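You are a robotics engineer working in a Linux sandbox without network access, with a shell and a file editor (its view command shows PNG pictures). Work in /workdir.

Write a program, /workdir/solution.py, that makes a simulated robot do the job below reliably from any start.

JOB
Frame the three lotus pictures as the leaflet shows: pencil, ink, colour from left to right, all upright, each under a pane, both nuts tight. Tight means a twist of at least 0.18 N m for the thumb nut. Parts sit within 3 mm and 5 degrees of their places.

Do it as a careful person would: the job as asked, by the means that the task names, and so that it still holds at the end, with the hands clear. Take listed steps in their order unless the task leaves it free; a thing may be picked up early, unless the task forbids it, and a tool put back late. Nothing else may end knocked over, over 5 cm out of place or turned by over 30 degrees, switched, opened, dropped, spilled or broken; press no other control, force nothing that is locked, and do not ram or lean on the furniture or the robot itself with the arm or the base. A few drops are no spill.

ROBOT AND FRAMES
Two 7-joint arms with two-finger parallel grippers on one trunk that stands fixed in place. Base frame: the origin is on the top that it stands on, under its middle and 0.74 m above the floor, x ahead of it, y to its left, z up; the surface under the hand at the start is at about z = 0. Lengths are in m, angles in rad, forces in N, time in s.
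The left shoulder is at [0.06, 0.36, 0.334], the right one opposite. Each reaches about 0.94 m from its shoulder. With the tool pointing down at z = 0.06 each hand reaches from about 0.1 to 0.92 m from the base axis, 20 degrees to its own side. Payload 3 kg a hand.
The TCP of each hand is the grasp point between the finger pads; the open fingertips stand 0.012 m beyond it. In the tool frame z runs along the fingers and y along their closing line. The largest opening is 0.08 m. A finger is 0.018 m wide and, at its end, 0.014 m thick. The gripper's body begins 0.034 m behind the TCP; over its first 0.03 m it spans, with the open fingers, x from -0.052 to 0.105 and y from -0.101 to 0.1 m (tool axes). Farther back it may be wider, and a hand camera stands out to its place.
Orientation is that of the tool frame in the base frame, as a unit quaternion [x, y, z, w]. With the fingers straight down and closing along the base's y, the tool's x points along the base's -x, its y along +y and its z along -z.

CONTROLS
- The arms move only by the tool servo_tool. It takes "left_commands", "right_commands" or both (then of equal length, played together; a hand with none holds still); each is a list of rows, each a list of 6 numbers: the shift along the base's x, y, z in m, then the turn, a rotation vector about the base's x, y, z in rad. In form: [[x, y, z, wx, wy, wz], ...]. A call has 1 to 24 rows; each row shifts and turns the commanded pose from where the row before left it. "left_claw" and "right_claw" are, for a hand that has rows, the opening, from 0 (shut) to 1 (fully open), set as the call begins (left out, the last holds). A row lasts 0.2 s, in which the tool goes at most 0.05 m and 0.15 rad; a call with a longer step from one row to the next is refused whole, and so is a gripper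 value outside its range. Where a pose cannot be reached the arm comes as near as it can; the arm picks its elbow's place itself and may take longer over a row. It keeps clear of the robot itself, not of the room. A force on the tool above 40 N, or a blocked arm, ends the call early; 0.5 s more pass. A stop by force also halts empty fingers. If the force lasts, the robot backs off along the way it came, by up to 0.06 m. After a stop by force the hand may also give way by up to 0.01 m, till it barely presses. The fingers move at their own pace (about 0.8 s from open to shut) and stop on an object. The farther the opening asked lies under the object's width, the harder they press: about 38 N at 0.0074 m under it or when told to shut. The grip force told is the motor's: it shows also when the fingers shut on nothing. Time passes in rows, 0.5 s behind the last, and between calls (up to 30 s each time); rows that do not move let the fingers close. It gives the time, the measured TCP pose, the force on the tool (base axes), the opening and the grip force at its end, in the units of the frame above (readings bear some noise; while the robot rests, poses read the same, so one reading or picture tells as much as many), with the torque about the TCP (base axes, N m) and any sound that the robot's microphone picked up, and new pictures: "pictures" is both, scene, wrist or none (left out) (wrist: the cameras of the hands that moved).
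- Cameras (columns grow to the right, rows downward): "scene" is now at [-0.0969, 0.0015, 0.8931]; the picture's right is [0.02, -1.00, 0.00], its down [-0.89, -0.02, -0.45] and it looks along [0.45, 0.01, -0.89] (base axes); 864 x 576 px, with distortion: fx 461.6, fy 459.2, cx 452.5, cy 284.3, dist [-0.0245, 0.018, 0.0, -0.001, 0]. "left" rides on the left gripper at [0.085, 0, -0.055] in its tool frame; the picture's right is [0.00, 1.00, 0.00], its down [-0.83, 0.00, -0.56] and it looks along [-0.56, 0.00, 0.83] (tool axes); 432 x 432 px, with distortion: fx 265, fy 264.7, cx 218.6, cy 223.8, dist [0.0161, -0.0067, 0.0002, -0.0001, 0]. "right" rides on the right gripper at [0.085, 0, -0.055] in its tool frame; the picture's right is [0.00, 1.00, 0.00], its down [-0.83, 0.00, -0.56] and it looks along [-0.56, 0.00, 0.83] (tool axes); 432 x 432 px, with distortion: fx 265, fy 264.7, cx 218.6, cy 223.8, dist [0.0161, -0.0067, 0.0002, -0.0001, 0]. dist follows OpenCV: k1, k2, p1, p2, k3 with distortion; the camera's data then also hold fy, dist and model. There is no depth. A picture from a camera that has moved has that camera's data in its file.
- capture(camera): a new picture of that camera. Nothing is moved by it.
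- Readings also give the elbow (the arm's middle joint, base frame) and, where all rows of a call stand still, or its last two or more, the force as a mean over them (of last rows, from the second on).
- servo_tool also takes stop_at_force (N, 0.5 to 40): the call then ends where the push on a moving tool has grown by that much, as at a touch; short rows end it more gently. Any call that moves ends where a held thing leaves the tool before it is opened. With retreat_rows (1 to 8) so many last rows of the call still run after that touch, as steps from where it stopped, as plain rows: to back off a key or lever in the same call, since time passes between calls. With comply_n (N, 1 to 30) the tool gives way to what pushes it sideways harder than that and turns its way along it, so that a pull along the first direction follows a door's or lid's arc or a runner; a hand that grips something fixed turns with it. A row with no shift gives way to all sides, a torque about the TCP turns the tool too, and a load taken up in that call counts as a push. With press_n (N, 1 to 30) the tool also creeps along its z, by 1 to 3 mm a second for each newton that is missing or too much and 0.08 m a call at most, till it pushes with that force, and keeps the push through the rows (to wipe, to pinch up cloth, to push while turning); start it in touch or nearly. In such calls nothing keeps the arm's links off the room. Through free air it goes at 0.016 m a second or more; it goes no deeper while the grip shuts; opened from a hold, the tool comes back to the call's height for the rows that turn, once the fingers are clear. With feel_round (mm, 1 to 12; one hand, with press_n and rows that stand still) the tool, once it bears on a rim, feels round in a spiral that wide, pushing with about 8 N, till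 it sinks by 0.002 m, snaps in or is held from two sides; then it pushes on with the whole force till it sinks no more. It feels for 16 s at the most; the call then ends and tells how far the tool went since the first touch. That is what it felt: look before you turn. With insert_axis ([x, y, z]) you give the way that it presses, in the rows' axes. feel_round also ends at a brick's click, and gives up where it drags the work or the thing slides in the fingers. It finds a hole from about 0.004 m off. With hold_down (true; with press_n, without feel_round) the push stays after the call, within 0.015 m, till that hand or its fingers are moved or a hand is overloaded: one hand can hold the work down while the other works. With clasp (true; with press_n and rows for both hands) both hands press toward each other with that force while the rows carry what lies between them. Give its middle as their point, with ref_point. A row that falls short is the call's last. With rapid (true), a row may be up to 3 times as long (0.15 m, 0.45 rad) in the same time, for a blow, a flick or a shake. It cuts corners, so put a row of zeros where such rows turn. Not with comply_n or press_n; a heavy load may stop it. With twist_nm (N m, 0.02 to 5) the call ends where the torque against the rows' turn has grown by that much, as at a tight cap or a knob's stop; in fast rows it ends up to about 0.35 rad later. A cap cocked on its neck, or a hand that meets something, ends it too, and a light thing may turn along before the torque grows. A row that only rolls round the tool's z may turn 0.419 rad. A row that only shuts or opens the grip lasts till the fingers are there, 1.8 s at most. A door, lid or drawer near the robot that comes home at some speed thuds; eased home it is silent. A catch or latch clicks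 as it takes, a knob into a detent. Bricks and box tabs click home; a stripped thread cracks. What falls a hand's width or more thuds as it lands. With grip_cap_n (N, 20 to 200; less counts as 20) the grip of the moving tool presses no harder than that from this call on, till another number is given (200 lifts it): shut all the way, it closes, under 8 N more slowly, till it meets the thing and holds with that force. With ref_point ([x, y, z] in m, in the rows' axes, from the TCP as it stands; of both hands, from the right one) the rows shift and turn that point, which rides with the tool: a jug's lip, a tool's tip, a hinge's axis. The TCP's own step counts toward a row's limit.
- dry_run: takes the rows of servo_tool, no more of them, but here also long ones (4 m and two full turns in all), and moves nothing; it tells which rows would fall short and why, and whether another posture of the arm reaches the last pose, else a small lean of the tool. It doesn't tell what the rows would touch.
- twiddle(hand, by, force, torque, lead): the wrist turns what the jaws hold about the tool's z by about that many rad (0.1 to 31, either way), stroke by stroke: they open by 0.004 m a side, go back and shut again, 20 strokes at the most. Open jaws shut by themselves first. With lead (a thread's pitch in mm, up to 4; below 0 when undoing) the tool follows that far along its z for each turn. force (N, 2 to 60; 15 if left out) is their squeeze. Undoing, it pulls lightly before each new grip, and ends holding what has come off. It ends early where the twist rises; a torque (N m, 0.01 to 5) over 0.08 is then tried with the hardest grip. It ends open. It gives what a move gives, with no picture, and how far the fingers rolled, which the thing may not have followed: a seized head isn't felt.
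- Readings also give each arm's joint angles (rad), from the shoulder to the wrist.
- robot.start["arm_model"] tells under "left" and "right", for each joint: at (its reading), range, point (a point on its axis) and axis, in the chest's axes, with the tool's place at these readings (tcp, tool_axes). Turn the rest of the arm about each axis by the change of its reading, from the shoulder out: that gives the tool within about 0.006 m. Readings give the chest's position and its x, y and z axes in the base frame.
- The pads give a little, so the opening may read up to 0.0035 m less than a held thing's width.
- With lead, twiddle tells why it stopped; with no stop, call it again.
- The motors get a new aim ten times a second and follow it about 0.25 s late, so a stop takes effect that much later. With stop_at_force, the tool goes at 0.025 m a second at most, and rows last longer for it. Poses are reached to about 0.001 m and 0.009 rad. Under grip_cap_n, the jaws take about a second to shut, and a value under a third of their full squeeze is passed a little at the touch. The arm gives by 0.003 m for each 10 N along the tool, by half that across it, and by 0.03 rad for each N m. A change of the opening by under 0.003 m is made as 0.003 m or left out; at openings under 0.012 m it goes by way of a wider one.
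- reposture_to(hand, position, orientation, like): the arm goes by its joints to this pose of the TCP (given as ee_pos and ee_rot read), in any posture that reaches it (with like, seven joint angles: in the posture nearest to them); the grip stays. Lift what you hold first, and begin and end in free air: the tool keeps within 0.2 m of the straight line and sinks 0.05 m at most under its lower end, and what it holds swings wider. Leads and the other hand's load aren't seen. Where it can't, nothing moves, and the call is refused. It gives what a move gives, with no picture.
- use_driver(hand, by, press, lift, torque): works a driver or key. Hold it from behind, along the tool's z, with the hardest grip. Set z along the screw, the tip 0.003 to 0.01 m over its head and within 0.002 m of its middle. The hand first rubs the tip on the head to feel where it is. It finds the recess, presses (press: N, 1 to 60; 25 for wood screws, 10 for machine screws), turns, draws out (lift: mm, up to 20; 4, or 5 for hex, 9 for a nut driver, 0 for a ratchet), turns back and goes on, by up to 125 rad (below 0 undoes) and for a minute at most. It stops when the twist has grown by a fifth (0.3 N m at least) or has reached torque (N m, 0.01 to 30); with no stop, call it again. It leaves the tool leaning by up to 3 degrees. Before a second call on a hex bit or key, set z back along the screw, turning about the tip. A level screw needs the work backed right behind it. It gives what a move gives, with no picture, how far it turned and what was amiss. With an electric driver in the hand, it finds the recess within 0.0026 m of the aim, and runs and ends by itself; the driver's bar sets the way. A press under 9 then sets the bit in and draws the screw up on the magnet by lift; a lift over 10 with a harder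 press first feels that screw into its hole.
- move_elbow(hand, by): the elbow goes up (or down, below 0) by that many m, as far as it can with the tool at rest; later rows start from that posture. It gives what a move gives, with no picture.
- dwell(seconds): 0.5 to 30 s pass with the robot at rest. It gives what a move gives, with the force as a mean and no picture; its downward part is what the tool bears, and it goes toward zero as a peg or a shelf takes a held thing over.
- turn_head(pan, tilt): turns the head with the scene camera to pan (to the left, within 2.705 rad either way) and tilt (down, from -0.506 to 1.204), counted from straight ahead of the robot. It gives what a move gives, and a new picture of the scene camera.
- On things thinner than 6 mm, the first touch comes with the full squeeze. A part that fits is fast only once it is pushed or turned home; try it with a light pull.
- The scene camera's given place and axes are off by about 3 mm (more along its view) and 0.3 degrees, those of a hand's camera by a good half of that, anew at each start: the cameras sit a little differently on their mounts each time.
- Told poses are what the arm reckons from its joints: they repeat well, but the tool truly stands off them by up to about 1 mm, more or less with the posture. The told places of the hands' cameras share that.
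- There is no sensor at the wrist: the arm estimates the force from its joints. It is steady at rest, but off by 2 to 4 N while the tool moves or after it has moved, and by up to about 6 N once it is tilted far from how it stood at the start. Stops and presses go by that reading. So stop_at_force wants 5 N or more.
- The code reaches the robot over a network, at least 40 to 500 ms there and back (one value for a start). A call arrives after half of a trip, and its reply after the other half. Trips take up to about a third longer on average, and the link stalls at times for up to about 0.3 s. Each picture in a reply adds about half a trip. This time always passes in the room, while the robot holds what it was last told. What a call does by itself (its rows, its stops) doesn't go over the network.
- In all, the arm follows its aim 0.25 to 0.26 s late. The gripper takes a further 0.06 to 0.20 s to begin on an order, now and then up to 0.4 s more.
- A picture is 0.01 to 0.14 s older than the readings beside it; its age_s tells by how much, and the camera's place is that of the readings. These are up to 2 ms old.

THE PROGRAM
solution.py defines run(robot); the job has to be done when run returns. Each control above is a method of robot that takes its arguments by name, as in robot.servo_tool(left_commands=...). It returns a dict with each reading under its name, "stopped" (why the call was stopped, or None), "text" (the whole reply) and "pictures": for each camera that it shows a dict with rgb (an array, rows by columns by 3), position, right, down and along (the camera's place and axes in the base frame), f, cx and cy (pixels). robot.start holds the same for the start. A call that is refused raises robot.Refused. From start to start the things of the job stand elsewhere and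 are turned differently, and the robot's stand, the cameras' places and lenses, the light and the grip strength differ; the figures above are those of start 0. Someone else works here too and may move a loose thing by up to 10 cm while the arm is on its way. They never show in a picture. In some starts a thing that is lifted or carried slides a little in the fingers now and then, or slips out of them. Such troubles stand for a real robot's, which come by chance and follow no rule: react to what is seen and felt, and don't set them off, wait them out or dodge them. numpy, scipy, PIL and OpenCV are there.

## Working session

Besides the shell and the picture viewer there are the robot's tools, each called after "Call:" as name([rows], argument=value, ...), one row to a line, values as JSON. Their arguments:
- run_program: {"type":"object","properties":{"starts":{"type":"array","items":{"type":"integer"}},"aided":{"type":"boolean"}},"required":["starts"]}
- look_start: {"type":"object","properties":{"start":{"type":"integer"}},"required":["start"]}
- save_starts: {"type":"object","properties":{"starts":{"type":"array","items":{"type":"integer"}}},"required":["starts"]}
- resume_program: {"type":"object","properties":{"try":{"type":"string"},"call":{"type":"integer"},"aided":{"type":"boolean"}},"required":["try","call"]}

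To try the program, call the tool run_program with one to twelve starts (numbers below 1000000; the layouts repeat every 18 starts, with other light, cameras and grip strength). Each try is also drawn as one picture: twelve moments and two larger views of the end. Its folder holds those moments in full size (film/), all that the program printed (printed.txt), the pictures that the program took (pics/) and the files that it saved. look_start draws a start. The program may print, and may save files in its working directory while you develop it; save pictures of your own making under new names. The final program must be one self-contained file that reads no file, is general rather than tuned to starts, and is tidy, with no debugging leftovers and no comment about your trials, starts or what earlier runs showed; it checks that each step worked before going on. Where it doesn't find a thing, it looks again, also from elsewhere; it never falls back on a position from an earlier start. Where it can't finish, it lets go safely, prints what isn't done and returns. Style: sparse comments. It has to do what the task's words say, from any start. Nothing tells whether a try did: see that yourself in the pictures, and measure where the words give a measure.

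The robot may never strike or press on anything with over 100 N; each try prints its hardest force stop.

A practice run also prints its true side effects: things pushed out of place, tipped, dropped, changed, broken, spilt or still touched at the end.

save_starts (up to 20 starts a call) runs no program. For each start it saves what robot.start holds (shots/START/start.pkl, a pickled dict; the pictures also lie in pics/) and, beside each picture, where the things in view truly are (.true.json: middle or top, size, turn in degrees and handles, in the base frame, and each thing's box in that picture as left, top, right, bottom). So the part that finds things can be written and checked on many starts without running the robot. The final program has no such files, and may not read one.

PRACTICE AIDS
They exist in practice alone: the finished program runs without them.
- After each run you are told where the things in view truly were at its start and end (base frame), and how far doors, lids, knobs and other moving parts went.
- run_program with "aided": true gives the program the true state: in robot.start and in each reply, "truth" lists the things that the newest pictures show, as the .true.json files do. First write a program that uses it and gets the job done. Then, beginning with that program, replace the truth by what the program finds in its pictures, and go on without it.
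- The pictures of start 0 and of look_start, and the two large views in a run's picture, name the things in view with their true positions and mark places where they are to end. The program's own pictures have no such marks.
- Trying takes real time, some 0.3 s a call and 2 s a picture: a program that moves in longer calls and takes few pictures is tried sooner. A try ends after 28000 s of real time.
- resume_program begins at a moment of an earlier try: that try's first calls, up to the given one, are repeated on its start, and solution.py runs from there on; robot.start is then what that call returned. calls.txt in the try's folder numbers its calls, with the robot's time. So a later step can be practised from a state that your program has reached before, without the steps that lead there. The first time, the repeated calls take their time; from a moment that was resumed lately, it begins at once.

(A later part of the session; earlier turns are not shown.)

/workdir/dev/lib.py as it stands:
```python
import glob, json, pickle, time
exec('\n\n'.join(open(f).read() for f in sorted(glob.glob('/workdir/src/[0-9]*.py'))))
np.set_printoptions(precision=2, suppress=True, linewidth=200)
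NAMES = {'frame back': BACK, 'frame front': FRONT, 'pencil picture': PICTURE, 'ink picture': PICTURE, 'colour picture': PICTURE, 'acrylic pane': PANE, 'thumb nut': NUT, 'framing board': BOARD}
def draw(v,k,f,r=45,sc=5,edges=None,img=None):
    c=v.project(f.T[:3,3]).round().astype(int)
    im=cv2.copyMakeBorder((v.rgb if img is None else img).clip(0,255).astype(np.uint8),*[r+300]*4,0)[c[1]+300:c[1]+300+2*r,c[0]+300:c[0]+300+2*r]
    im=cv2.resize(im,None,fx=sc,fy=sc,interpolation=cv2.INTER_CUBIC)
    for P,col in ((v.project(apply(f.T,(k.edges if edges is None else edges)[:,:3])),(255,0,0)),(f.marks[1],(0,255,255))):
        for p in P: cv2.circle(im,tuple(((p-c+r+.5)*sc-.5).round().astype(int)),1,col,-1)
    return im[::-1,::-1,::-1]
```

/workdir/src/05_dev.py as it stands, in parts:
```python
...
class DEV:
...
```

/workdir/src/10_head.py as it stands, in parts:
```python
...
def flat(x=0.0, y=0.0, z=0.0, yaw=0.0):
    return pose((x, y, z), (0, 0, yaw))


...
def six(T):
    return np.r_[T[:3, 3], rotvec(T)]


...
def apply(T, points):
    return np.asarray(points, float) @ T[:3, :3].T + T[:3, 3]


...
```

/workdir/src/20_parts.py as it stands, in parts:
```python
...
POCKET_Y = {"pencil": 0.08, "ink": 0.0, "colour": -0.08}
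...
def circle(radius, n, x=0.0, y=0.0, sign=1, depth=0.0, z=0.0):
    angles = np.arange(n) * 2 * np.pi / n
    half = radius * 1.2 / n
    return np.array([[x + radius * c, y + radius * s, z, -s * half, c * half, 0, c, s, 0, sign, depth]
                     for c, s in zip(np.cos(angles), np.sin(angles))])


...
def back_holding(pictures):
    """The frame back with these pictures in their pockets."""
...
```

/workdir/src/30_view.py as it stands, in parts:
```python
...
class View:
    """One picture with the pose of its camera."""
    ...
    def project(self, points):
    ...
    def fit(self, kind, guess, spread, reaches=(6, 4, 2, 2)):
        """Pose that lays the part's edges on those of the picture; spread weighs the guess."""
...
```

```bash
cd /workdir; cut -c1-170 runs/006_start2/log.txt; grep -v hop runs/006_start7/log.txt | cut -c1-170 | sed -n '1,30p;70,200p'
```

```text
[5 v1 6s]   scene board 0.55 (344 38 -1)
[5 v1 6s]   scene front 0.72 (420 36 -1)
[5 v1 6s]   scene back 0.79 (256 38 -1)
[5 v1 6s]   scene picture 0.95 (392 250 0) 0.95 (262 254 0) 0.89 (266 358 0) 0.61 (252 -48 0) 0.58 (556 -220 -9)
[5 v1 6s]   scene nut 0.86 (348 382 0) 0.85 (370 -322 0) 0.82 (286 244 0) 0.48 (266 176 0)
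[5 v1 6s]   scene pane 0.97 (264 254 0) 0.88 (392 252 0) 0.84 (254 -176 0) 0.83 (250 -282 0) 0.83 (266 358 0) 0.82 (384 -178 0) 0.73 (416 -46 0) 0.69 (420 116 0) 0.69 (41
[5 v1 6s] survey pencil (392 250) colour (262 254) ink (266 358) nut (348 382) nut (370 -322) pane (254 -176) pane (250 -282) pane (384 -178) pane (544 142)
[7 v2 16s]   sight left back [255.47  35.53  26.48   1.01   0.53 -20.78] moved [-0.53 -2.47 -0.52  1.02  0.52  3.84] 0.99
[9 v3 20s]   sight left back [257.05  36.63  26.4   -0.49   0.31 -22.37] moved [ 1.58  1.09 -0.08 -1.5  -0.2  -1.59] 0.83
[11 v4 23s]   sight left back [258.39  35.89  25.9    3.93  -3.19 -20.23] moved [ 1.34 -0.73 -0.5   4.38 -3.54  2.14] 0.93
[13 v5 27s]   sight left back [257.33  35.82  25.64   2.88   3.64 -21.22] moved [-1.06 -0.07 -0.26 -0.97  6.84 -0.97] 0.94
[15 v6 30s]   sight left back [256.42  35.23  25.58   1.04   4.53 -19.22] moved [-0.91 -0.59 -0.06 -1.83  0.9   2.  ] 0.95
[17 v7 33s]   sight left back [255.8   35.46  25.97   0.05   0.43 -21.  ] moved [-0.62  0.23  0.38 -1.03 -4.09 -1.78] 0.99
[17 v7 33s] calibrate left [ -0.6    1.35  -1.77  -2.96   0.7   -1.12 257.5   34.97  27.49   1.56   1.81 -19.51] res 0.31
[17 v7 33s] INSERT picture pencil left None
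[19 v8 35s]   sight left back [258.06  34.58  27.19   0.53  -0.64 -20.22] moved [ 0.56 -0.38 -0.3  -1.05 -2.44 -0.71] 0.77
[21 v9 38s]   sight left picture [392.05 247.33  19.1    0.04  -0.05 -20.66] moved [ -1.45   0.36   0.1    0.04  -0.05 -20.66] 1.00
[23 v10 40s]   sight left picture [392.1  247.02  19.1    0.02  -0.02 -20.62] moved [ 0.05 -0.31  0.01 -0.01  0.04  0.05] 1.00
[25 v10 44s]   at grip [-0.31 -0.31 -0.3   1.35  1.11  1.7 ]
[26 v10 46s]   shut [-0.11 -0.71 -0.    2.79  1.1  -0.73] 0.0539 21.5
[29 v11 50s]   hold [ 0.17 -0.83 -0.1   2.21  2.3  -0.51] 1.00 28
[29 v11 50s]   back again [-0.19  0.23 -0.03  0.03  0.15  0.78] 1.00 39
[31 v11 53s]    hop [ 0.3   0.2   0.32 -4.17 -0.92 -0.53] 0.32
[33 v11 56s]    hop [ 0.4   0.4   0.02 -1.72  0.99  0.92] 0.42
[35 v11 58s]    hop [-0.   -0.4   0.12  6.03  0.91 -1.05] 0.37
[36 v11 60s]     servo_tool left [260.1 115.   35.3] F [1.1, 1.0, -0.3] T [-0.02, 0.06, 0.15] w 0.054 stopped in row 7 (left hand): the force on the tool changed by as mu
[36 v11 60s]   seated [ 0.5   0.3   0.18 -4.59 -0.93 -1.38]
[40 v12 64s]   after [-0.22  0.85  0.12  3.48 14.03  1.62] 1.00
[40 v12 64s] INSERT picture ink left None
[42 v13 67s]   sight left back [258.15  35.08  27.15   1.13  -0.28 -20.27] moved [ 0.09  0.5  -0.03  0.6   0.36 -0.05] 0.90
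[44 v14 70s]   sight left picture [264.32 354.76  19.07   0.    -0.01 -18.97] moved [ -3.18  -0.2    0.07   0.    -0.01 -18.97] 1.00
[46 v15 72s]   sight left picture [264.26 354.75  19.09   0.06   0.04 -20.31] moved [-0.06 -0.01  0.02  0.06  0.05 -1.35] 1.00
[48 v15 76s]   at grip [ 0.03 -0.64  0.21  1.81  1.05  3.33]
[49 v15 78s]   shut [ 0.03 -0.54  0.21  2.3   1.05  5.27] 0.0539 22.2
[52 v16 84s]   hold [-0.02 -0.64  0.08  1.09  3.32  0.81] 1.00 28
[52 v16 84s]   back again [-0.16  0.22  0.1  -0.22  0.38 -0.21] 1.00 56
[54 v16 87s]    hop [ 0.19  0.18  0.18  1.42  4.61 -3.19] 0.33
[56 v16 90s]    hop [ 0.69 -0.02 -0.02 -0.09 -3.63 -0.77] 0.75
[58 v16 92s]    hop [ 0.19 -0.12 -0.22 -0.52  4.62 -2.7 ] 0.23
[59 v16 94s]     servo_tool left [258.5  35.6  35.1] F [0.7, 1.7, 0.6] T [-0.13, 0.01, 0.11] w 0.054 stopped in row 7 (left hand): the force on the tool changed by as muc
[59 v16 94s]   seated [ 0.11  0.42  0.02 -1.42 -4.61  3.19]
[63 v17 98s]   after [0.26 0.48 0.52 2.94 5.26 2.78] 1.00
[63 v17 98s] INSERT picture colour left None
[65 v18 101s]   sight left back [258.1   35.58  21.38 -73.89  -5.1  -21.19] moved [ -0.05   0.5   -5.78 -75.06  -4.07  -0.94] 0.66
[67 v19 104s]   sight left picture [262.01 249.87  19.1   -0.    -0.11 -19.13] moved [ -1.49  -1.1    0.1   -0.    -0.11 -19.13] 1.00
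[69 v20 106s]   sight left picture [262.08 249.58  19.17   0.06  -0.41 -19.91] moved [ 0.08 -0.28  0.07  0.06 -0.31 -0.78] 1.00
[71 v20 110s]   at grip [ 0.11  0.02  0.22  2.26  1.5  -3.38]
[72 v20 112s]   shut [ 0.21  0.02  0.32  2.26  1.5  -3.38] 0.0539 21.4
[75 v21 118s]   hold [ 0.02 -0.1   0.09  2.    1.41 -0.49] 1.00 28
[75 v21 118s]   back again [ 0.08  0.86 -0.06  0.01 -0.35 -4.7 ] 0.67 13
[77 v21 121s]    hop [ 0.36 -0.25 -0.32 -7.08 -4.58  2.43] 0.46
[79 v21 123s]    hop [ 0.26 -0.05 -0.22 -0.25 -2.63  4.78] 0.41
[81 v21 125s]    hop [ 0.56 -0.15 -0.12  1.71  5.75 -4.3 ] 0.59
[83 v21 128s]    hop [-0.24 -0.05  0.38 -0.25 -2.63  4.78] 0.33
[84 v21 130s]     servo_tool left [257.  -43.4  37.5] F [0.2, -1.2, 0.7] T [0.07, -0.15, 0.01] w 0.0539 stopped in row 6 (left hand): the force on the tool changed by as 
[84 v21 130s]   seated [ 0.24  0.05  2.22  8.55  2.04 -4.75]
[87 v23 132s]   hold [0.   0.01 0.01 1.14 2.82 0.26] 1.00 28
[87 v23 132s]   back again [ 0.13  1.09 -0.08 -0.01 -0.13 -1.89] 0.67 23
[89 v23 135s]    hop [-0.48  0.16 -0.63  8.74 -1.52 -4.19] 0.58
[91 v23 138s]    hop [ 0.22 -0.04  0.37 -1.97 -3.38 -5.56] 0.41
[93 v23 140s]    hop [ 0.12 -0.14 -0.43  0.61  7.12  3.75] 0.29
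[94 v23 142s]     servo_tool left [257.1 -43.4  37.9] F [1.3, 0.4, 2.5] T [0.08, -0.14, 0.04] w 0.0539 stopped in row 6 (left hand): the force on the tool changed by as m
[94 v23 142s]   seated [ 0.38  0.04  2.63  1.33 -7.17 -4.24]
[97 v25 144s]   hold [-0.   -0.01  0.    0.18 -0.14 -0.11] 1.00 28
[97 v25 144s]   back again [-0.23 -0.91  0.07 -0.01  0.19  2.51] 0.50 12
[99 v25 147s]    hop [ 0.33  0.27 -0.23 -1.66 -3.17 -3.53] 0.46
[101 v25 149s]    hop [ 0.23 -0.03  0.87  7.07 -3.2  -1.6 ] 0.31
[102 v25 151s]     servo_tool left [256.7 -43.3  38. ] F [1.5, 0.6, 1.8] T [-0.01, -0.15, 0.04] w 0.0539 stopped in row 5 (left hand): the force on the tool changed by as
[102 v25 151s]   seated [-0.03  0.13  2.73 -3.23  1.18  0.69]
[105 v27 153s]   hold [0.   0.   0.   0.15 0.04 0.06] 1.00 28
[105 v27 153s]   back again [ 0.12  0.99 -0.07 -0.01  0.01 -0.03] 0.67 13
[107 v27 156s]    hop [ 0.33 -0.13  0.07  3.13  0.72 -0.82] 0.34
[109 v27 158s]    hop [-0.27  0.07 -0.43  3.13  0.72 -0.82] 0.30
[110 v27 160s]     servo_tool left [257.3 -43.   37.8] F [0.4, 0.1, 1.2] T [-0.05, -0.07, 0.03] w 0.0539 stopped in row 6 (left hand): the force on the tool changed by as
[110 v27 160s]   seated [ 0.57  0.43  2.53  2.69 -0.84 -0.64]
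[116 v29 166s]   after [ 0.14 -0.81 -0.57 68.84 25.21 -2.32] 1.00
[116 v29 166s] INSERT pane  right None
[119 v30 174s]   sight right back [257.97  36.26  26.66   0.56   0.44 -19.16] moved [-0.13  0.68  5.29 74.5   4.83  2.02] 0.98
[121 v31 178s]   sight right back [256.83  35.91  26.53   0.33   0.27 -18.16] moved [-1.15 -0.36 -0.13 -0.23 -0.16  1.  ] 0.87
[123 v32 181s]   sight right back [255.98  35.41  26.55   1.52  -0.96 -20.56] moved [-0.85 -0.5   0.02  1.18 -1.24 -2.4 ] 0.89
[125 v33 185s]   sight right back [257.61  36.81  26.34   0.22   1.2  -21.98] moved [ 1.63  1.41 -0.21 -1.28  2.17 -1.42] 0.95
[127 v34 188s]   sight right back [259.25  35.68  26.37  -1.27   1.34 -20.88] moved [ 1.64 -1.14  0.03 -1.49  0.15  1.1 ] 1.00
[129 v35 191s]   sight right back [257.86  36.59  26.17   0.21   0.49 -18.91] moved [-1.39  0.92 -0.2   1.47 -0.85  1.98] 0.97
[129 v35 191s] calibrate right [ -1.39   0.08  -2.16   1.23   1.1    0.37 257.67  35.09  27.8    1.62   3.55 -19.74] res 0.33
[131 v36 193s]   sight right back [257.82  35.09  27.27  -0.02  -0.15 -19.8 ] moved [ 0.15  0.   -0.53 -1.68 -3.68 -0.05] 1.00
[133 v37 196s]   sight right pane [ 253.4  -180.33   17.99   -0.06    0.03  -18.34] moved [ -2.11  -1.29  -0.01  -0.06   0.03 -18.34] 1.00
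[135 v38 198s]   sight right pane [ 253.66 -180.36   18.03    0.09   -0.3   -18.75] moved [ 0.26 -0.03  0.05  0.15 -0.33 -0.41] 1.00
[137 v38 202s]   at grip [ 0.04  1.36  0.77 -5.05 -0.48 -0.63]
[138 v38 204s]   shut [ 0.04  1.36  0.77 -5.07 -2.42 -0.64] 0.0539 21.8
[141 v39 210s]   hold [ -2.08   1.22   2.1   -8.04 -30.55  -6.19] 0.83 27
[141 v39 210s]   back again [ 0.29 -0.21 -0.06  0.34  0.02  1.18] 1.00 24
[143 v39 213s]    hop [-0.48 -1.31 -1.43  2.01  3.91  4.73] 1.49
[145 v39 215s]    hop [ 0.12 -0.81 -0.03  2.33 -2.39 -1.59] 0.84
[147 v39 218s]    hop [ 0.12 -0.01 -0.23  1.79 -4.32 -3.53] 0.26
[148 v39 219s]     servo_tool right [261.9 115.2  40.9] F [0.4, 0.3, 2.9] T [0.04, -0.04, 0.02] w 0.0539 stopped in row 3 (right hand): the force on the tool changed by a
[148 v39 219s]   seated [-0.12  0.11  3.23 -2.33  2.39  1.59]
[151 v41 221s]   hold [ -0.76  -0.19   0.08  -5.58 -90.47  -4.3 ] 0.83 26
[151 v41 221s]   back again [ 0.25 -0.27 -0.06  0.41 -0.05  1.3 ] 1.00 24
[153 v41 224s]    hop [-0.4   0.31 -0.56 -1.55  4.48  1.43] 0.48
[155 v41 226s]    hop [ 0.6  -0.39 -0.06 -1.55  4.48  1.43] 0.60
[157 v41 229s]    hop [-0.2  -0.09 -0.06  0.31 -3.76  0.78] 0.18
[158 v41 230s]     servo_tool right [264.3 115.4  40.9] F [-0.2, -1.6, 2.2] T [0.08, 0.1, 0.01] w 0.0539 stopped in row 3 (right hand): the force on the tool changed by a
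[158 v41 230s]   seated [ 0.6   0.19  3.66 -0.3   5.66 -0.77]
[161 v43 232s]   hold [  2.44   0.34  -1.66   1.84 -47.8    8.59] 1.00 30
[161 v43 232s]   back again [ 0.32 -0.19  0.   -0.03 -0.09  0.12] 1.00 19
[163 v43 235s]    hop [1.21 0.21 0.2  0.38 1.63 2.13] 1.25
[165 v43 237s]    hop [ 0.11  0.21 -0.1   0.38  1.63  2.13] 0.29
[166 v43 239s]     servo_tool right [262.1 115.   39.4] F [-0.1, 0.6, 0.7] T [0.01, 0.12, 0.07] w 0.0539 stopped in row 5 (right hand): the force on the tool changed by a
[166 v43 239s]   seated [ 0.29  0.09  0.6  -1.62 -1.63  0.41]
[170 v44 244s]   after [ 0.17  1.22  0.01  3.2  -0.4  -1.06] 1.00
[170 v44 244s] INSERT pane  left None
[173 v45 252s]   sight left back [258.    36.47  27.     1.09   0.31 -19.17] moved [ 0.18  1.38 -0.27  1.12  0.44  0.63] 1.00
[175 v46 255s]   sight left pane [ 251.4  -285.26   17.89    0.04    0.09  -19.79] moved [ -0.11  -0.22  -0.11   0.04   0.09 -19.79] 1.00
[177 v47 257s]   sight left pane [ 251.84 -285.08   17.93   -0.12    0.04  -18.54] moved [ 0.45  0.18  0.03 -0.16 -0.04  1.25] 1.00
[179 v47 262s]   at grip [-0.85  0.68  1.07  0.52 -0.87  3.99]
[180 v47 263s]   shut [-0.95  0.68  1.17  0.52 -0.87  3.99] 0.0539 22.2
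[183 v48 269s]   hold [ -1.09   0.51   0.33   3.74 -11.9   -1.47] 0.89 27
[183 v48 269s]   back again [ 0.17 -0.13  0.13  0.26  0.39 -1.49] 1.00 46
[185 v48 272s]    hop [ 0.69 -1.05 -0.46 -1.99 -2.35 -5.45] 1.29
[187 v48 275s]    hop [ 0.09 -0.05 -0.56 -1.9  -2.34  2.79] 0.19
[188 v48 276s]     servo_tool left [258.4  36.9  39.9] F [0.4, 0.0, -0.7] T [-0.08, 0.05, -0.01] w 0.0539 stopped in row 5 (left hand): the force on the tool changed by a
[188 v48 276s]   seated [-0.09  0.25  0.26  1.9   2.34 -2.79]
[192 v49 280s]   after [   0.03    0.42    2.91   38.02 -114.11   18.05] 0.77
[192 v49 280s] INSERT pane  right None
[195 v50 288s]   sight right back [258.17  36.04  27.28  -0.54  -0.34 -20.53] moved [ 0.17 -0.44  0.28 -1.64 -0.63 -1.36] 1.00
[197 v51 291s]   sight right pane [ 383.53 -182.63   17.96   -0.01    0.05  -18.18] moved [ -1.97  -1.6   -0.04  -0.01   0.05 -18.18] 1.00
[199 v52 292s]   sight right pane [ 383.94 -182.71   18.06    0.16   -0.16  -19.64] moved [ 0.41 -0.08  0.1   0.17 -0.21 -1.46] 1.00
[201 v52 297s]   at grip [-0.65 -0.58  0.84  3.2   5.61  0.22]
[202 v52 298s]   shut [-0.65 -0.58  0.84  3.2   5.61  0.22] 0.0539 21.8
[205 v53 303s]   hold [ -1.37  -0.64   1.33   4.2  -16.5    1.01] 0.89 27
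[205 v53 303s]   back again [-0.2   0.19 -0.    0.04 -0.05  0.17] 1.00 19
[207 v53 306s]    hop [ 0.85  1.33 -0.08  1.03 -2.08 -3.44] 1.49
[209 v53 308s]    hop [ 0.35 -0.07 -0.08  0.51 -2.07 -5.37] 0.52
[211 v53 311s]    hop [ 0.05  0.33  0.32 -0.79 -3.98  5.31] 0.53
[213 v53 313s]    hop [ 0.05  0.33  0.22 -0.84  4.25 -2.94] 0.44
[215 v53 316s]    hop [ 0.25 -0.47 -0.18 -0.79 -3.98  5.31] 0.70
[217 v53 318s]    hop [-0.25  0.43 -0.38 -2.75  6.21 -2.42] 0.50
[219 v53 321s]    hop [-0.45 -0.27  0.32 -0.92 -3.99 -2.93] 0.48
[220 v53 322s]     servo_tool right [258.4 -43.4  41.1] F [1.3, 0.4, 1.2] T [-0.01, 0.15, 0.06] w 0.0539 stopped in row 3 (right hand): the force on the tool changed by a
[220 v53 322s]   seated [0.75 0.47 2.48 2.85 3.97 2.41]
[223 v55 324s]   hold [ -1.01  -0.11   0.35  -3.89 -77.13  -6.11] 0.83 26
[223 v55 324s]   back again [-0.12  0.29  0.01  0.04 -0.01 -0.41] 0.67 17
[225 v55 327s]    hop [ 0.8   0.78  0.68  5.78 -2.23  2.48] 0.93
[227 v55 329s]    hop [-0.1  -0.22 -0.12  3.29 -0.3   1.17] 0.24
[228 v55 331s]     servo_tool right [260.  -43.7  41.2] F [1.6, 0.1, 3.3] T [0.05, 0.12, 0.14] w 0.0539 stopped in row 3 (right hand): the force on the tool changed by as
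[228 v55 331s]   seated [ 0.5   0.12  3.12 -3.28  2.21 -1.16]
[231 v57 333s]   hold [  1.2    0.14  -0.8    4.79 -53.17   4.16] 0.89 28
[231 v57 333s]   back again [ 0.07  0.54 -0.   -0.01 -0.    2.32] 0.67 17
[233 v57 336s]    hop [ 0.51 -0.11  0.17 -1.46  6.77 -4.97] 0.56
[235 v57 338s]    hop [ 0.01 -0.11 -0.53 -2.13 -1.44  5.79] 0.38
[237 v57 341s]    hop [-0.29 -0.21  0.47 -2.8  -1.44 -2.43] 0.34
[238 v57 342s]     servo_tool right [259.3 -43.6  39.5] F [2.7, 0.4, 3.7] T [0.0, 0.12, 0.11] w 0.0539 stopped in row 4 (right hand): the force on the tool changed by as 
[238 v57 342s]   seated [0.39 0.31 0.73 2.8  1.44 2.43]
[242 v58 346s]   after [ 0.28 -1.33 -1.17 -1.58 -7.34  0.19] 0.81
[242 v58 346s] INSERT front  left None
[245 v59 354s]   sight left back [258.43  35.19  27.07   0.68   0.39 -18.35] moved [ 0.26 -0.85 -0.21  1.23  0.72  2.18] 1.00
[247 v60 356s]   sight left front [422.83  31.53  25.6    1.86   1.03 -19.53] moved [ 1.33 -1.44  0.6   1.88  1.01  5.08] 1.00
[249 v61 358s]   sight left front [422.96  31.52  25.4    2.04   1.39 -19.12] moved [ 0.13 -0.01 -0.21  0.18  0.35  0.41] 1.00
[251 v61 363s]   at grip [-0.79  0.24  0.09  2.31  3.9  -5.81]
[252 v61 364s]   shut [-0.79  0.34  0.09  0.34  3.91 -5.51] 0.0327 22.4
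[255 v62 368s]   hold [-0.12  0.13 -0.34 -0.34  1.53  0.3 ] 0.98 100
[255 v62 368s]   back again [ 0.  0.  0. -0. -0.  0.] 0.00 0
[257 v62 371s]    hop [ 0.75 -0.26 -0.41  1.24 -0.57  2.15] 1.13
[259 v62 374s]    hop [ 0.65 -0.06 -0.51  1.24 -0.57  2.15] 1.03
[261 v62 376s]    hop [-0.05  0.54 -0.41 -1.04 -0.54  0.48] 0.53
[263 v62 378s]    hop [-0.25 -1.06 -0.01 -0.73 -0.54  2.45] 1.09
[265 v62 381s]    hop [ 0.45 -0.16  0.29 -0.73 -0.54  2.45] 0.88
[267 v62 383s]    hop [ 0.15  0.04 -0.21 -1.04 -0.54  0.48] 0.24
[268 v62 387s]     servo_tool left [265.7  75.5  44.4] F [1.6, 0.0, 0.7] T [0.02, 0.06, 0.13] w 0.0327 stopped in row 14 (left hand): the force on the tool changed by as 
[268 v62 387s]   seated [-0.05  0.26  0.41  1.04  0.54 -0.48]
[272 v63 391s]   after [-0.48  0.86  0.87  1.55  1.82 -1.49] 0.94
[5 v1 7s]   scene board 0.45 (358 82 0)
[5 v1 7s]   scene front 0.69 (432 80 0)
[5 v1 7s]   scene back 0.87 (214 92 36)
[5 v1 7s]   scene picture 0.96 (402 294 0) 0.96 (274 294 0) 0.96 (274 398 0) 0.64 (560 -104 -4) 0.62 (276 28 37)
[5 v1 7s]   scene nut 0.87 (376 -200 0) 0.86 (376 386 0) 0.82 (296 284 0) 0.42 (304 -16 0)
[5 v1 7s]   scene pane 0.98 (274 294 0) 0.90 (402 294 0) 0.89 (274 398 0) 0.88 (400 -134 0) 0.87 (272 -134 0) 0.86 (270 -238 0) 0.71 (432 0 0) 0.67 (432 80 0) 0.66 (434 1
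[5 v1 7s] survey pencil (402 294) colour (274 294) ink (274 398) nut (376 -200) nut (376 386) pane (400 -134) pane (272 -134) pane (270 -238) pane (560 -104)
[7 v2 18s]   sight left back [212.32  90.72  27.72  -0.24   0.35 654.74] moved [-1.68 -1.28  0.72 -0.33  0.25 14.74] 1.00
[9 v3 22s]   sight left back [211.91  90.63  27.56   0.46   1.4  654.47] moved [-0.41 -0.09 -0.16  0.33  1.2  -0.27] 1.00
[11 v4 25s]   sight left back [212.54  90.81  27.51  -1.21   0.73 655.4 ] moved [ 0.63  0.18 -0.05 -1.35 -1.15  0.93] 0.98
[13 v5 30s]   sight left back [212.33  90.93  27.71  -0.95   0.25 654.87] moved [-0.21  0.12  0.2   0.4  -0.36 -0.53] 0.97
[15 v6 34s]   sight left back [211.93  91.17  27.55  -2.37  -0.11 654.22] moved [-0.4   0.24 -0.16 -1.21 -0.79 -0.65] 1.00
[17 v7 37s]   sight left back [212.72  91.13  27.71  -0.55   0.68 655.01] moved [ 0.79 -0.04  0.16  1.45  1.31  0.79] 0.96
[17 v7 37s] calibrate left [ -0.86  -0.98   1.16  -2.91   3.87  -2.16 212.19  90.8   26.7   -1.75   1.49 657.49] res 0.37
[20 v8 45s]   sight right back [213.    92.98  27.52   0.65   0.13 656.04] moved [ 0.82  2.18  0.81  2.66 -0.5  -1.45] 0.75
[22 v9 49s]   sight right back [211.58  92.74  27.57  -0.52   0.03 656.63] moved [-1.43 -0.24  0.05 -1.06 -0.47  0.59] 0.93
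[24 v10 53s]   sight right back [210.66  90.96  27.78   2.07   0.75 655.72] moved [-0.92 -1.78  0.21  2.18  1.5  -0.91] 0.82
[26 v11 57s]   sight right back [210.73  92.72  27.94   0.29  -2.31 656.81] moved [ 0.07  1.76  0.15 -0.69 -3.41  1.08] 0.94
[28 v12 61s]   sight right back [212.68  93.09  27.9   -0.76  -1.73 655.26] moved [ 1.95  0.38 -0.04 -1.15  0.2  -1.55] 0.90
[30 v13 64s]   sight right back [213.03  93.35  27.67   0.74   0.37 656.44] moved [ 0.35  0.26 -0.23  0.73  2.43  1.19] 0.83
[30 v13 64s] calibrate right [ -1.92  -0.94   1.86   0.45   2.37  -0.95 212.14  91.63  26.15   1.75  -2.01 657.76] res 0.37
[32 v14 68s]   sight right back [212.08  91.66  26.48   0.86   0.67 657.62] moved [-0.06  0.04  0.33 -1.68  2.21 -0.14] 0.96
[34 v15 70s]   sight right back [212.53  91.8   26.65   1.26   0.16 658.27] moved [ 0.45  0.13  0.16  0.54 -0.35  0.65] 0.84
[36 v15 76s]   at grip [-0.6   0.35  0.1  -2.37 -3.08 -2.75]
[37 v15 77s]   shut [-0.4   0.25  0.1  -2.37 -3.08 -2.75] 0.0232 35.3
[40 v16 81s]   hold [ 0.41  0.25 -0.88  3.26 -8.25  0.02] 0.92 56
[42 v16 86s]     servo_tool right [295.6 121.4  32.9] F [1.2, 0.7, -3.7] T [0.04, -0.14, 0.04] w 0.0232 stopped in row 8 (right hand): the force on the tool changed by as
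[44 v16 88s] INSERT picture pencil left None
[47 v17 97s]   sight left back [271.49  81.1   26.84   0.53   0.05   1.93] moved [ 0.45 -0.    1.03  1.49  3.29 -0.84] 0.98
[49 v18 100s]   sight left picture [400.85 294.39  19.13   0.03  -0.18   3.2 ] moved [ 0.66  1.59  0.13  0.03 -0.18  3.2 ] 1.00
[138 v36 249s]   shut [ 0.6   0.64  0.51  1.92  4.82 -3.48] 0.054 17.6
[141 v37 256s]   hold [ -3.     0.65   0.77   9.96 -54.94   2.87] 0.80 24
[141 v37 256s]   back again [ 0.06  0.16 -0.06  0.37  0.27  8.34] 0.85 18
[148 v37 266s]     servo_tool right [275.2 159.2  42. ] F [-2.1, 0.5, -0.8] T [0.14, -0.33, -0.06] w 0.054 stopped in row 3 (right hand): the force on the tool changed by
[148 v37 266s]   seated [ 0.05  0.2   3.99  0.5  -0.64 -1.33]
[151 v39 269s]   hold [  0.46   0.07  -0.3   10.81 -59.55   6.61] 0.83 26
[151 v39 269s]   back again [-0.24  0.26 -0.05  0.22 -0.   -0.36] 0.64 19
[156 v39 277s]     servo_tool right [275.8 159.   40.7] F [-1.4, -0.3, 0.8] T [0.06, -0.29, -0.01] w 0.054 stopped in row 4 (right hand): the force on the tool changed by
[156 v39 277s]   seated [ 0.42 -0.03  2.64  0.32  0.59  2.  ]
[159 v41 280s]   hold [  2.44  -0.28  -1.43   1.31 -49.12  -6.88] 1.00 21
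[159 v41 280s]   back again [-0.11  0.27 -0.04  0.19 -0.03  0.4 ] 0.60 18
[164 v41 288s]     servo_tool right [274.  159.4  39.5] F [-3.1, 1.3, 0.5] T [0.04, -0.39, 0.11] w 0.054 stopped in row 5 (right hand): the force on the tool changed by a
[164 v41 288s]   seated [ 0.43  0.06  0.13  3.72  3.96 -6.09]
[168 v42 293s]   after [-0.34  2.24 -0.89  6.47 10.93 -1.85] 1.00
[168 v42 293s] INSERT pane  right None
[170 v43 296s]   sight right back [270.21  81.    26.48  -0.04   0.42   2.66] moved [-0.62  2.1  -0.23  0.13  0.16  1.19] 0.88
[172 v44 299s]   sight right pane [ 269.96 -135.7    17.82   -0.02    0.18    4.02] moved [-0.23 -0.5  -0.18 -0.02  0.18  4.02] 1.00
[174 v45 301s]   sight right pane [ 269.51 -135.52   17.62   -0.03    0.81    2.85] moved [-0.45  0.18 -0.2  -0.01  0.63 -1.17] 1.00
[176 v45 306s]   at grip [-0.73  0.31 -0.72 -4.8  -1.64  2.52]
[177 v45 308s]   shut [-0.63  0.41 -0.52 -4.3  -3.58  4.45] 0.054 20.3
[180 v46 313s]   hold [ -1.04   0.14  -0.1    0.61 -21.16  -3.43] 0.82 25
[180 v46 313s]   back again [ 0.33 -0.13 -0.18  1.86 -0.17 -0.01] 1.00 38
[185 v46 321s]     servo_tool right [270.8  81.2  39. ] F [-2.3, -1.4, -0.9] T [0.27, -0.38, -0.02] w 0.054 stopped in row 5 (right hand): the force on the tool changed b
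[185 v46 321s]   seated [-0.28 -0.09  1.16  2.51 -0.39 -3.81]
[189 v47 326s]   after [   0.38    0.19    2.06   25.9  -103.21   11.74] 0.81
[189 v47 326s] INSERT pane  right None
[191 v48 330s]   sight right back [270.2   80.93  26.7    1.43   0.33   2.71] moved [-0.01 -0.07  0.22  1.47 -0.09  0.04] 1.00
[193 v49 333s]   sight right pane [ 269.62 -240.76   17.82   -0.02    0.22    3.2 ] moved [ 1.44 -1.56 -0.18 -0.02  0.22  3.2 ] 1.00
[195 v50 335s]   sight right pane [ 269.37 -240.43   17.62   -0.03    0.77    4.68] moved [-0.26  0.33 -0.2  -0.01  0.56  1.48] 1.00
[197 v50 341s]   at grip [ 0.41 -0.17 -0.32 -2.36  2.27  2.12]
[198 v50 342s]   shut [ 0.41 -0.27 -0.32 -2.36  2.27  2.12] 0.054 20.4
[201 v51 348s]   hold [ -1.86  -0.27   0.26  12.9  -37.56   7.92] 0.83 27
[201 v51 348s]   back again [-0.24 -0.01 -0.01  0.02 -0.01 -4.53] 0.67 14
[216 v51 371s]     servo_tool right [273.8   1.2  39.9] F [-1.5, 0.4, -0.6] T [0.03, -0.4, 0.09] w 0.054 stopped in row 4 (right hand): the force on the tool changed by a
[216 v51 371s]   seated [0.48 0.16 2.19 5.12 0.22 1.04]
[219 v53 373s]   hold [  0.2   -0.22  -1.17   0.26 -41.98  -5.75] 0.39 19
```

```bash
cd /workdir && cat >> dev/lib.py <<'E'
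def load(run,i):
    d=pickle.load(open(glob.glob(f'/workdir/runs/{run}')[0]+f'/v{i:03d}.pkl','rb'))
    v=View(dict(d['lens'],rgb=cv2.imdecode(d['png'],1))); v.T=d['T']; v.tool=d['tool']
    v.free=np.unpackbits(d['free']).reshape(v.free.shape); return v
def full(v,*fits,sc=2,img=None):
    im=cv2.resize((v.rgb if img is None else img).clip(0,255).astype(np.uint8),None,fx=sc,fy=sc,interpolation=cv2.INTER_CUBIC)
    for k,f in fits:
        for P,col in ((v.project(apply(f.T,k.edges[:,:3])),(255,0,0)),(f.marks[1],(0,255,255))):
            for p in P: cv2.circle(im,tuple(((p+.5)*sc-.5).round().astype(int)),1,col,-1)
    return im[::-1,::-1,::-1]
def sheet(ims,cols,name='a'):
    ims=list(ims)+[0*ims[0]]*(-len(ims)%cols)
    cv2.imwrite(f'/workdir/pics/{name}.png',np.vstack([np.hstack(ims[i:i+cols]) for i in range(0,len(ims),cols)]))
DEV.log=lambda *a:print(*a)
E
cat > dev/show.py <<'E'
from lib import *
import sys
sheet([full(load(sys.argv[1],int(i)),sc=float(sys.argv[3])) for i in sys.argv[4:]],int(sys.argv[2]))
E
cd dev; python show.py 006_start2 3 1.4 8 11 18 39 49 62
```

```text
(no output)
```

View /workdir/pics/a.png

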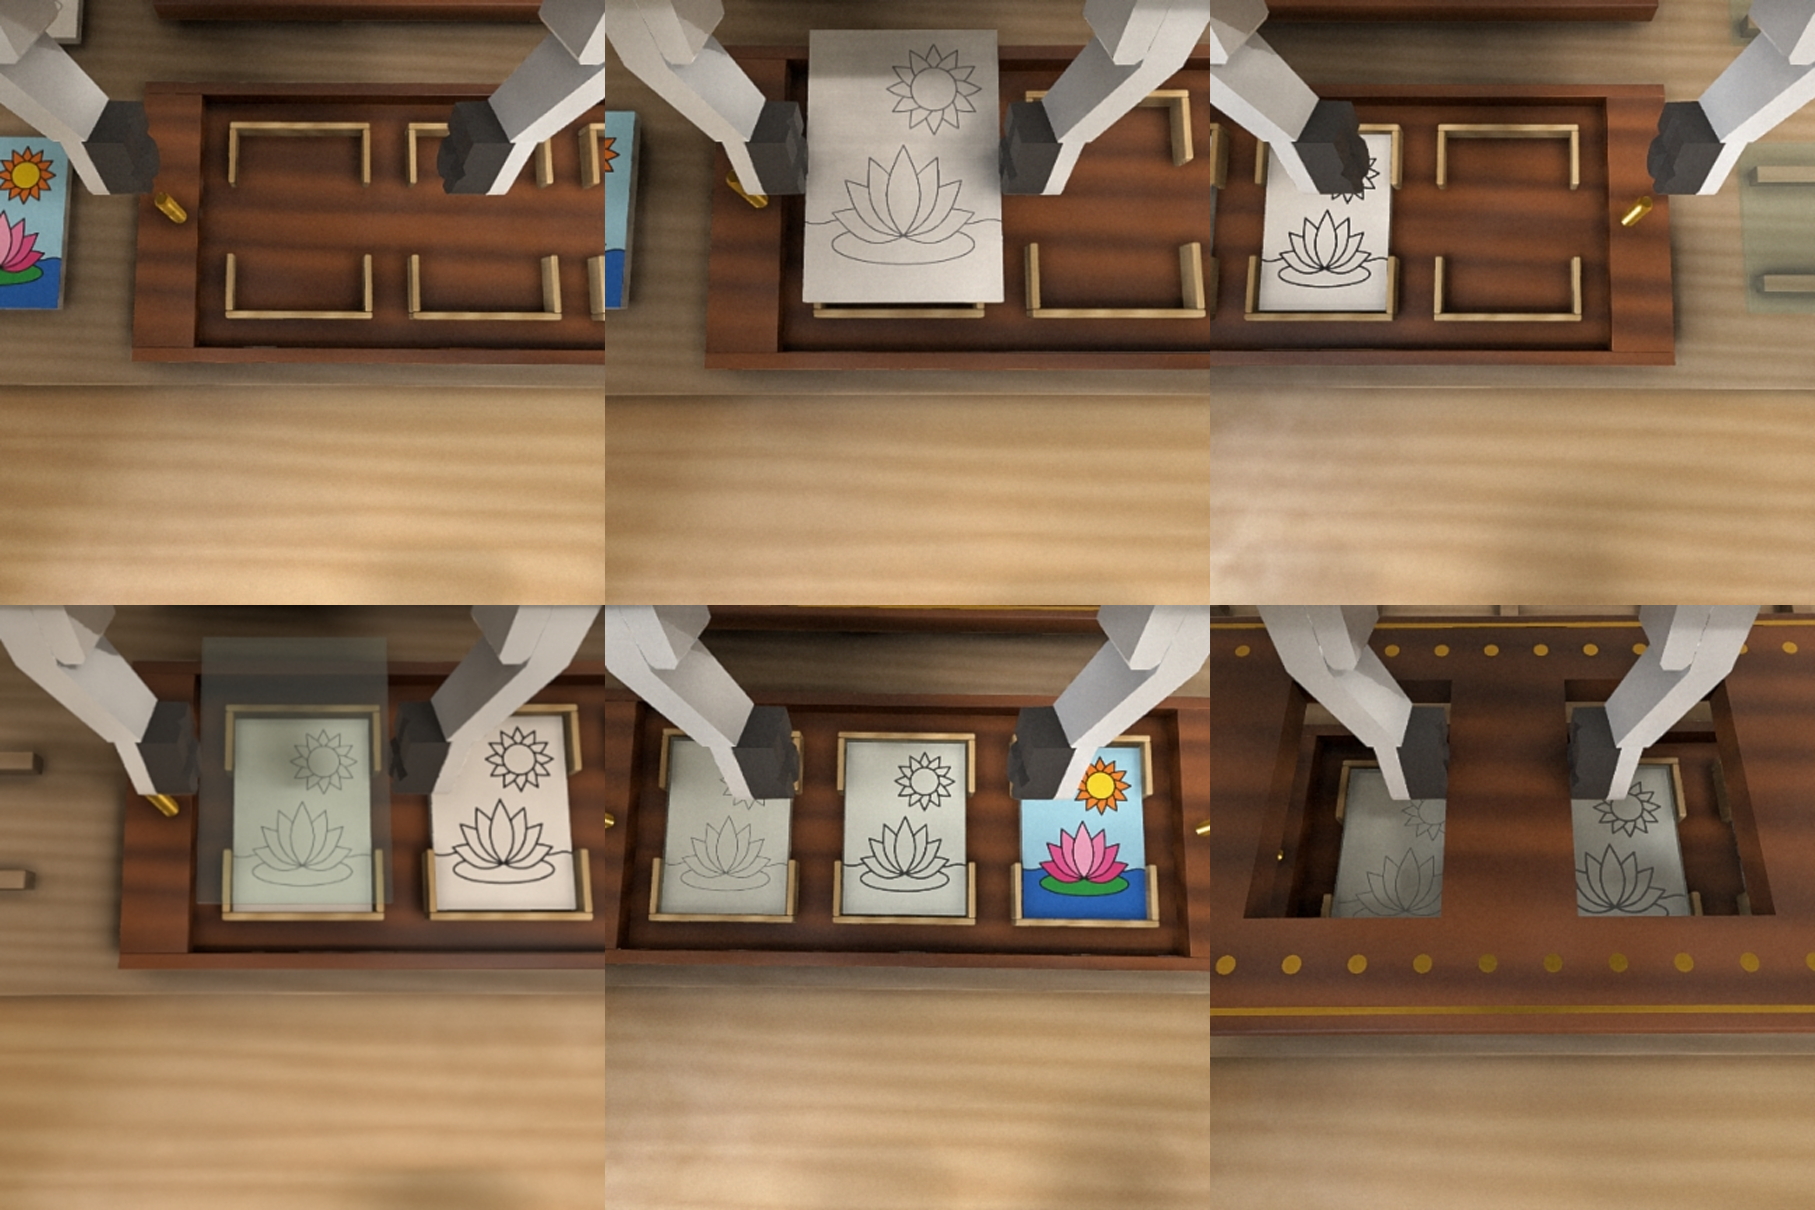

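```bash
cd /workdir/dev && cat > t1.py <<'E'
from lib import *
import dataclasses
T0=flat(.258,.035,.027,-.020)
ims=[]
for i,fill in ((8,0),(13,1),(18,2),(36,3),(45,3),(50,3),(59,3)):
    v=load('006_start2',i); k=back_holding(list(POCKET_Y)[:fill])
    f=v.fit(k,T0,[.005,.005,2e-4,2e-3,2e-3,.1],(3,2,2)); print(i,'all',six(f.T)*1e3,f.support,len(f.marks[0]))
    if i in(8,18): ims.append(full(v,(k,f),sc=4)[280:1000,200:1728])
    k=back_holding(POCKET_Y)
    f=v.fit(k,T0,[.005,.005,2e-3,2e-3,2e-3,.1],(3,2,2)); print(i,'out',six(f.T)*1e3,f.support,len(f.marks[0]))
    y=min(POCKET_Y.values(),key=lambda y:abs(y+.035-v.T[1,3]))
    k=dataclasses.replace(k,edges=k.edges[abs(k.edges[:,1]-y)<.04])
    f=v.fit(k,T0,[.005,.005,2e-3,2e-3,2e-3,.1],(3,2,2)); print(i,'one',six(f.T)*1e3,f.support,len(f.marks[0]))
sheet(ims,1)
E
python t1.py
```

```text
8 all [258.06  34.58  27.19   0.54  -0.65 -20.21] 0.7692307692307693 108
8 out [258.06  34.6   27.21  -0.06  -0.33 -20.43] 1.0 64
8 one [258.23  34.61  27.18   0.05  -0.12 -18.56] 1.0 40
13 all [258.15  35.08  27.15   1.13  -0.27 -20.27] 0.9019607843137255 128
13 out [258.14  35.12  27.16   1.15  -0.11 -20.3 ] 1.0 80
13 one [258.18  35.09  27.06   0.02  -0.15 -21.02] 1.0 40
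18 all [258.02  35.39  27.11   0.13  -0.08 -20.15] 0.8620689655172413 82
18 out [258.01  35.39  27.15   0.8    0.27 -20.15] 1.0 60
18 one [258.12  35.36  26.87   0.07  -0.1  -20.58] 1.0 40
36 all [257.82  35.09  27.27  -0.02  -0.15 -19.79] 1.0 66
36 out [257.77  35.18  27.6   -0.38   0.03 -19.74] 1.0 66
36 one [257.68  35.2   27.58  -0.05  -0.04 -20.49] 1.0 38
45 all [258.    36.47  27.     1.09   0.31 -19.16] 1.0 76
45 out [258.    36.47  27.01   1.09   0.31 -19.16] 1.0 76
45 one [257.97  36.42  26.92   0.07  -0.06 -20.19] 1.0 38
50 all [258.17  36.04  27.28  -0.54  -0.34 -20.53] 1.0 64
50 out [258.09  35.97  27.7    0.2   -0.05 -20.56] 0.975609756097561 63
50 one [258.14  35.95  27.63  -0.1   -0.06 -20.94] 1.0 40
59 all [258.43  35.19  27.07   0.68   0.39 -18.35] 1.0 89
59 out [258.41  35.2   27.15   0.56   0.48 -18.38] 1.0 89
59 one [258.09  35.27  27.23  -0.1   -0.15 -21.82] 1.0 36
```

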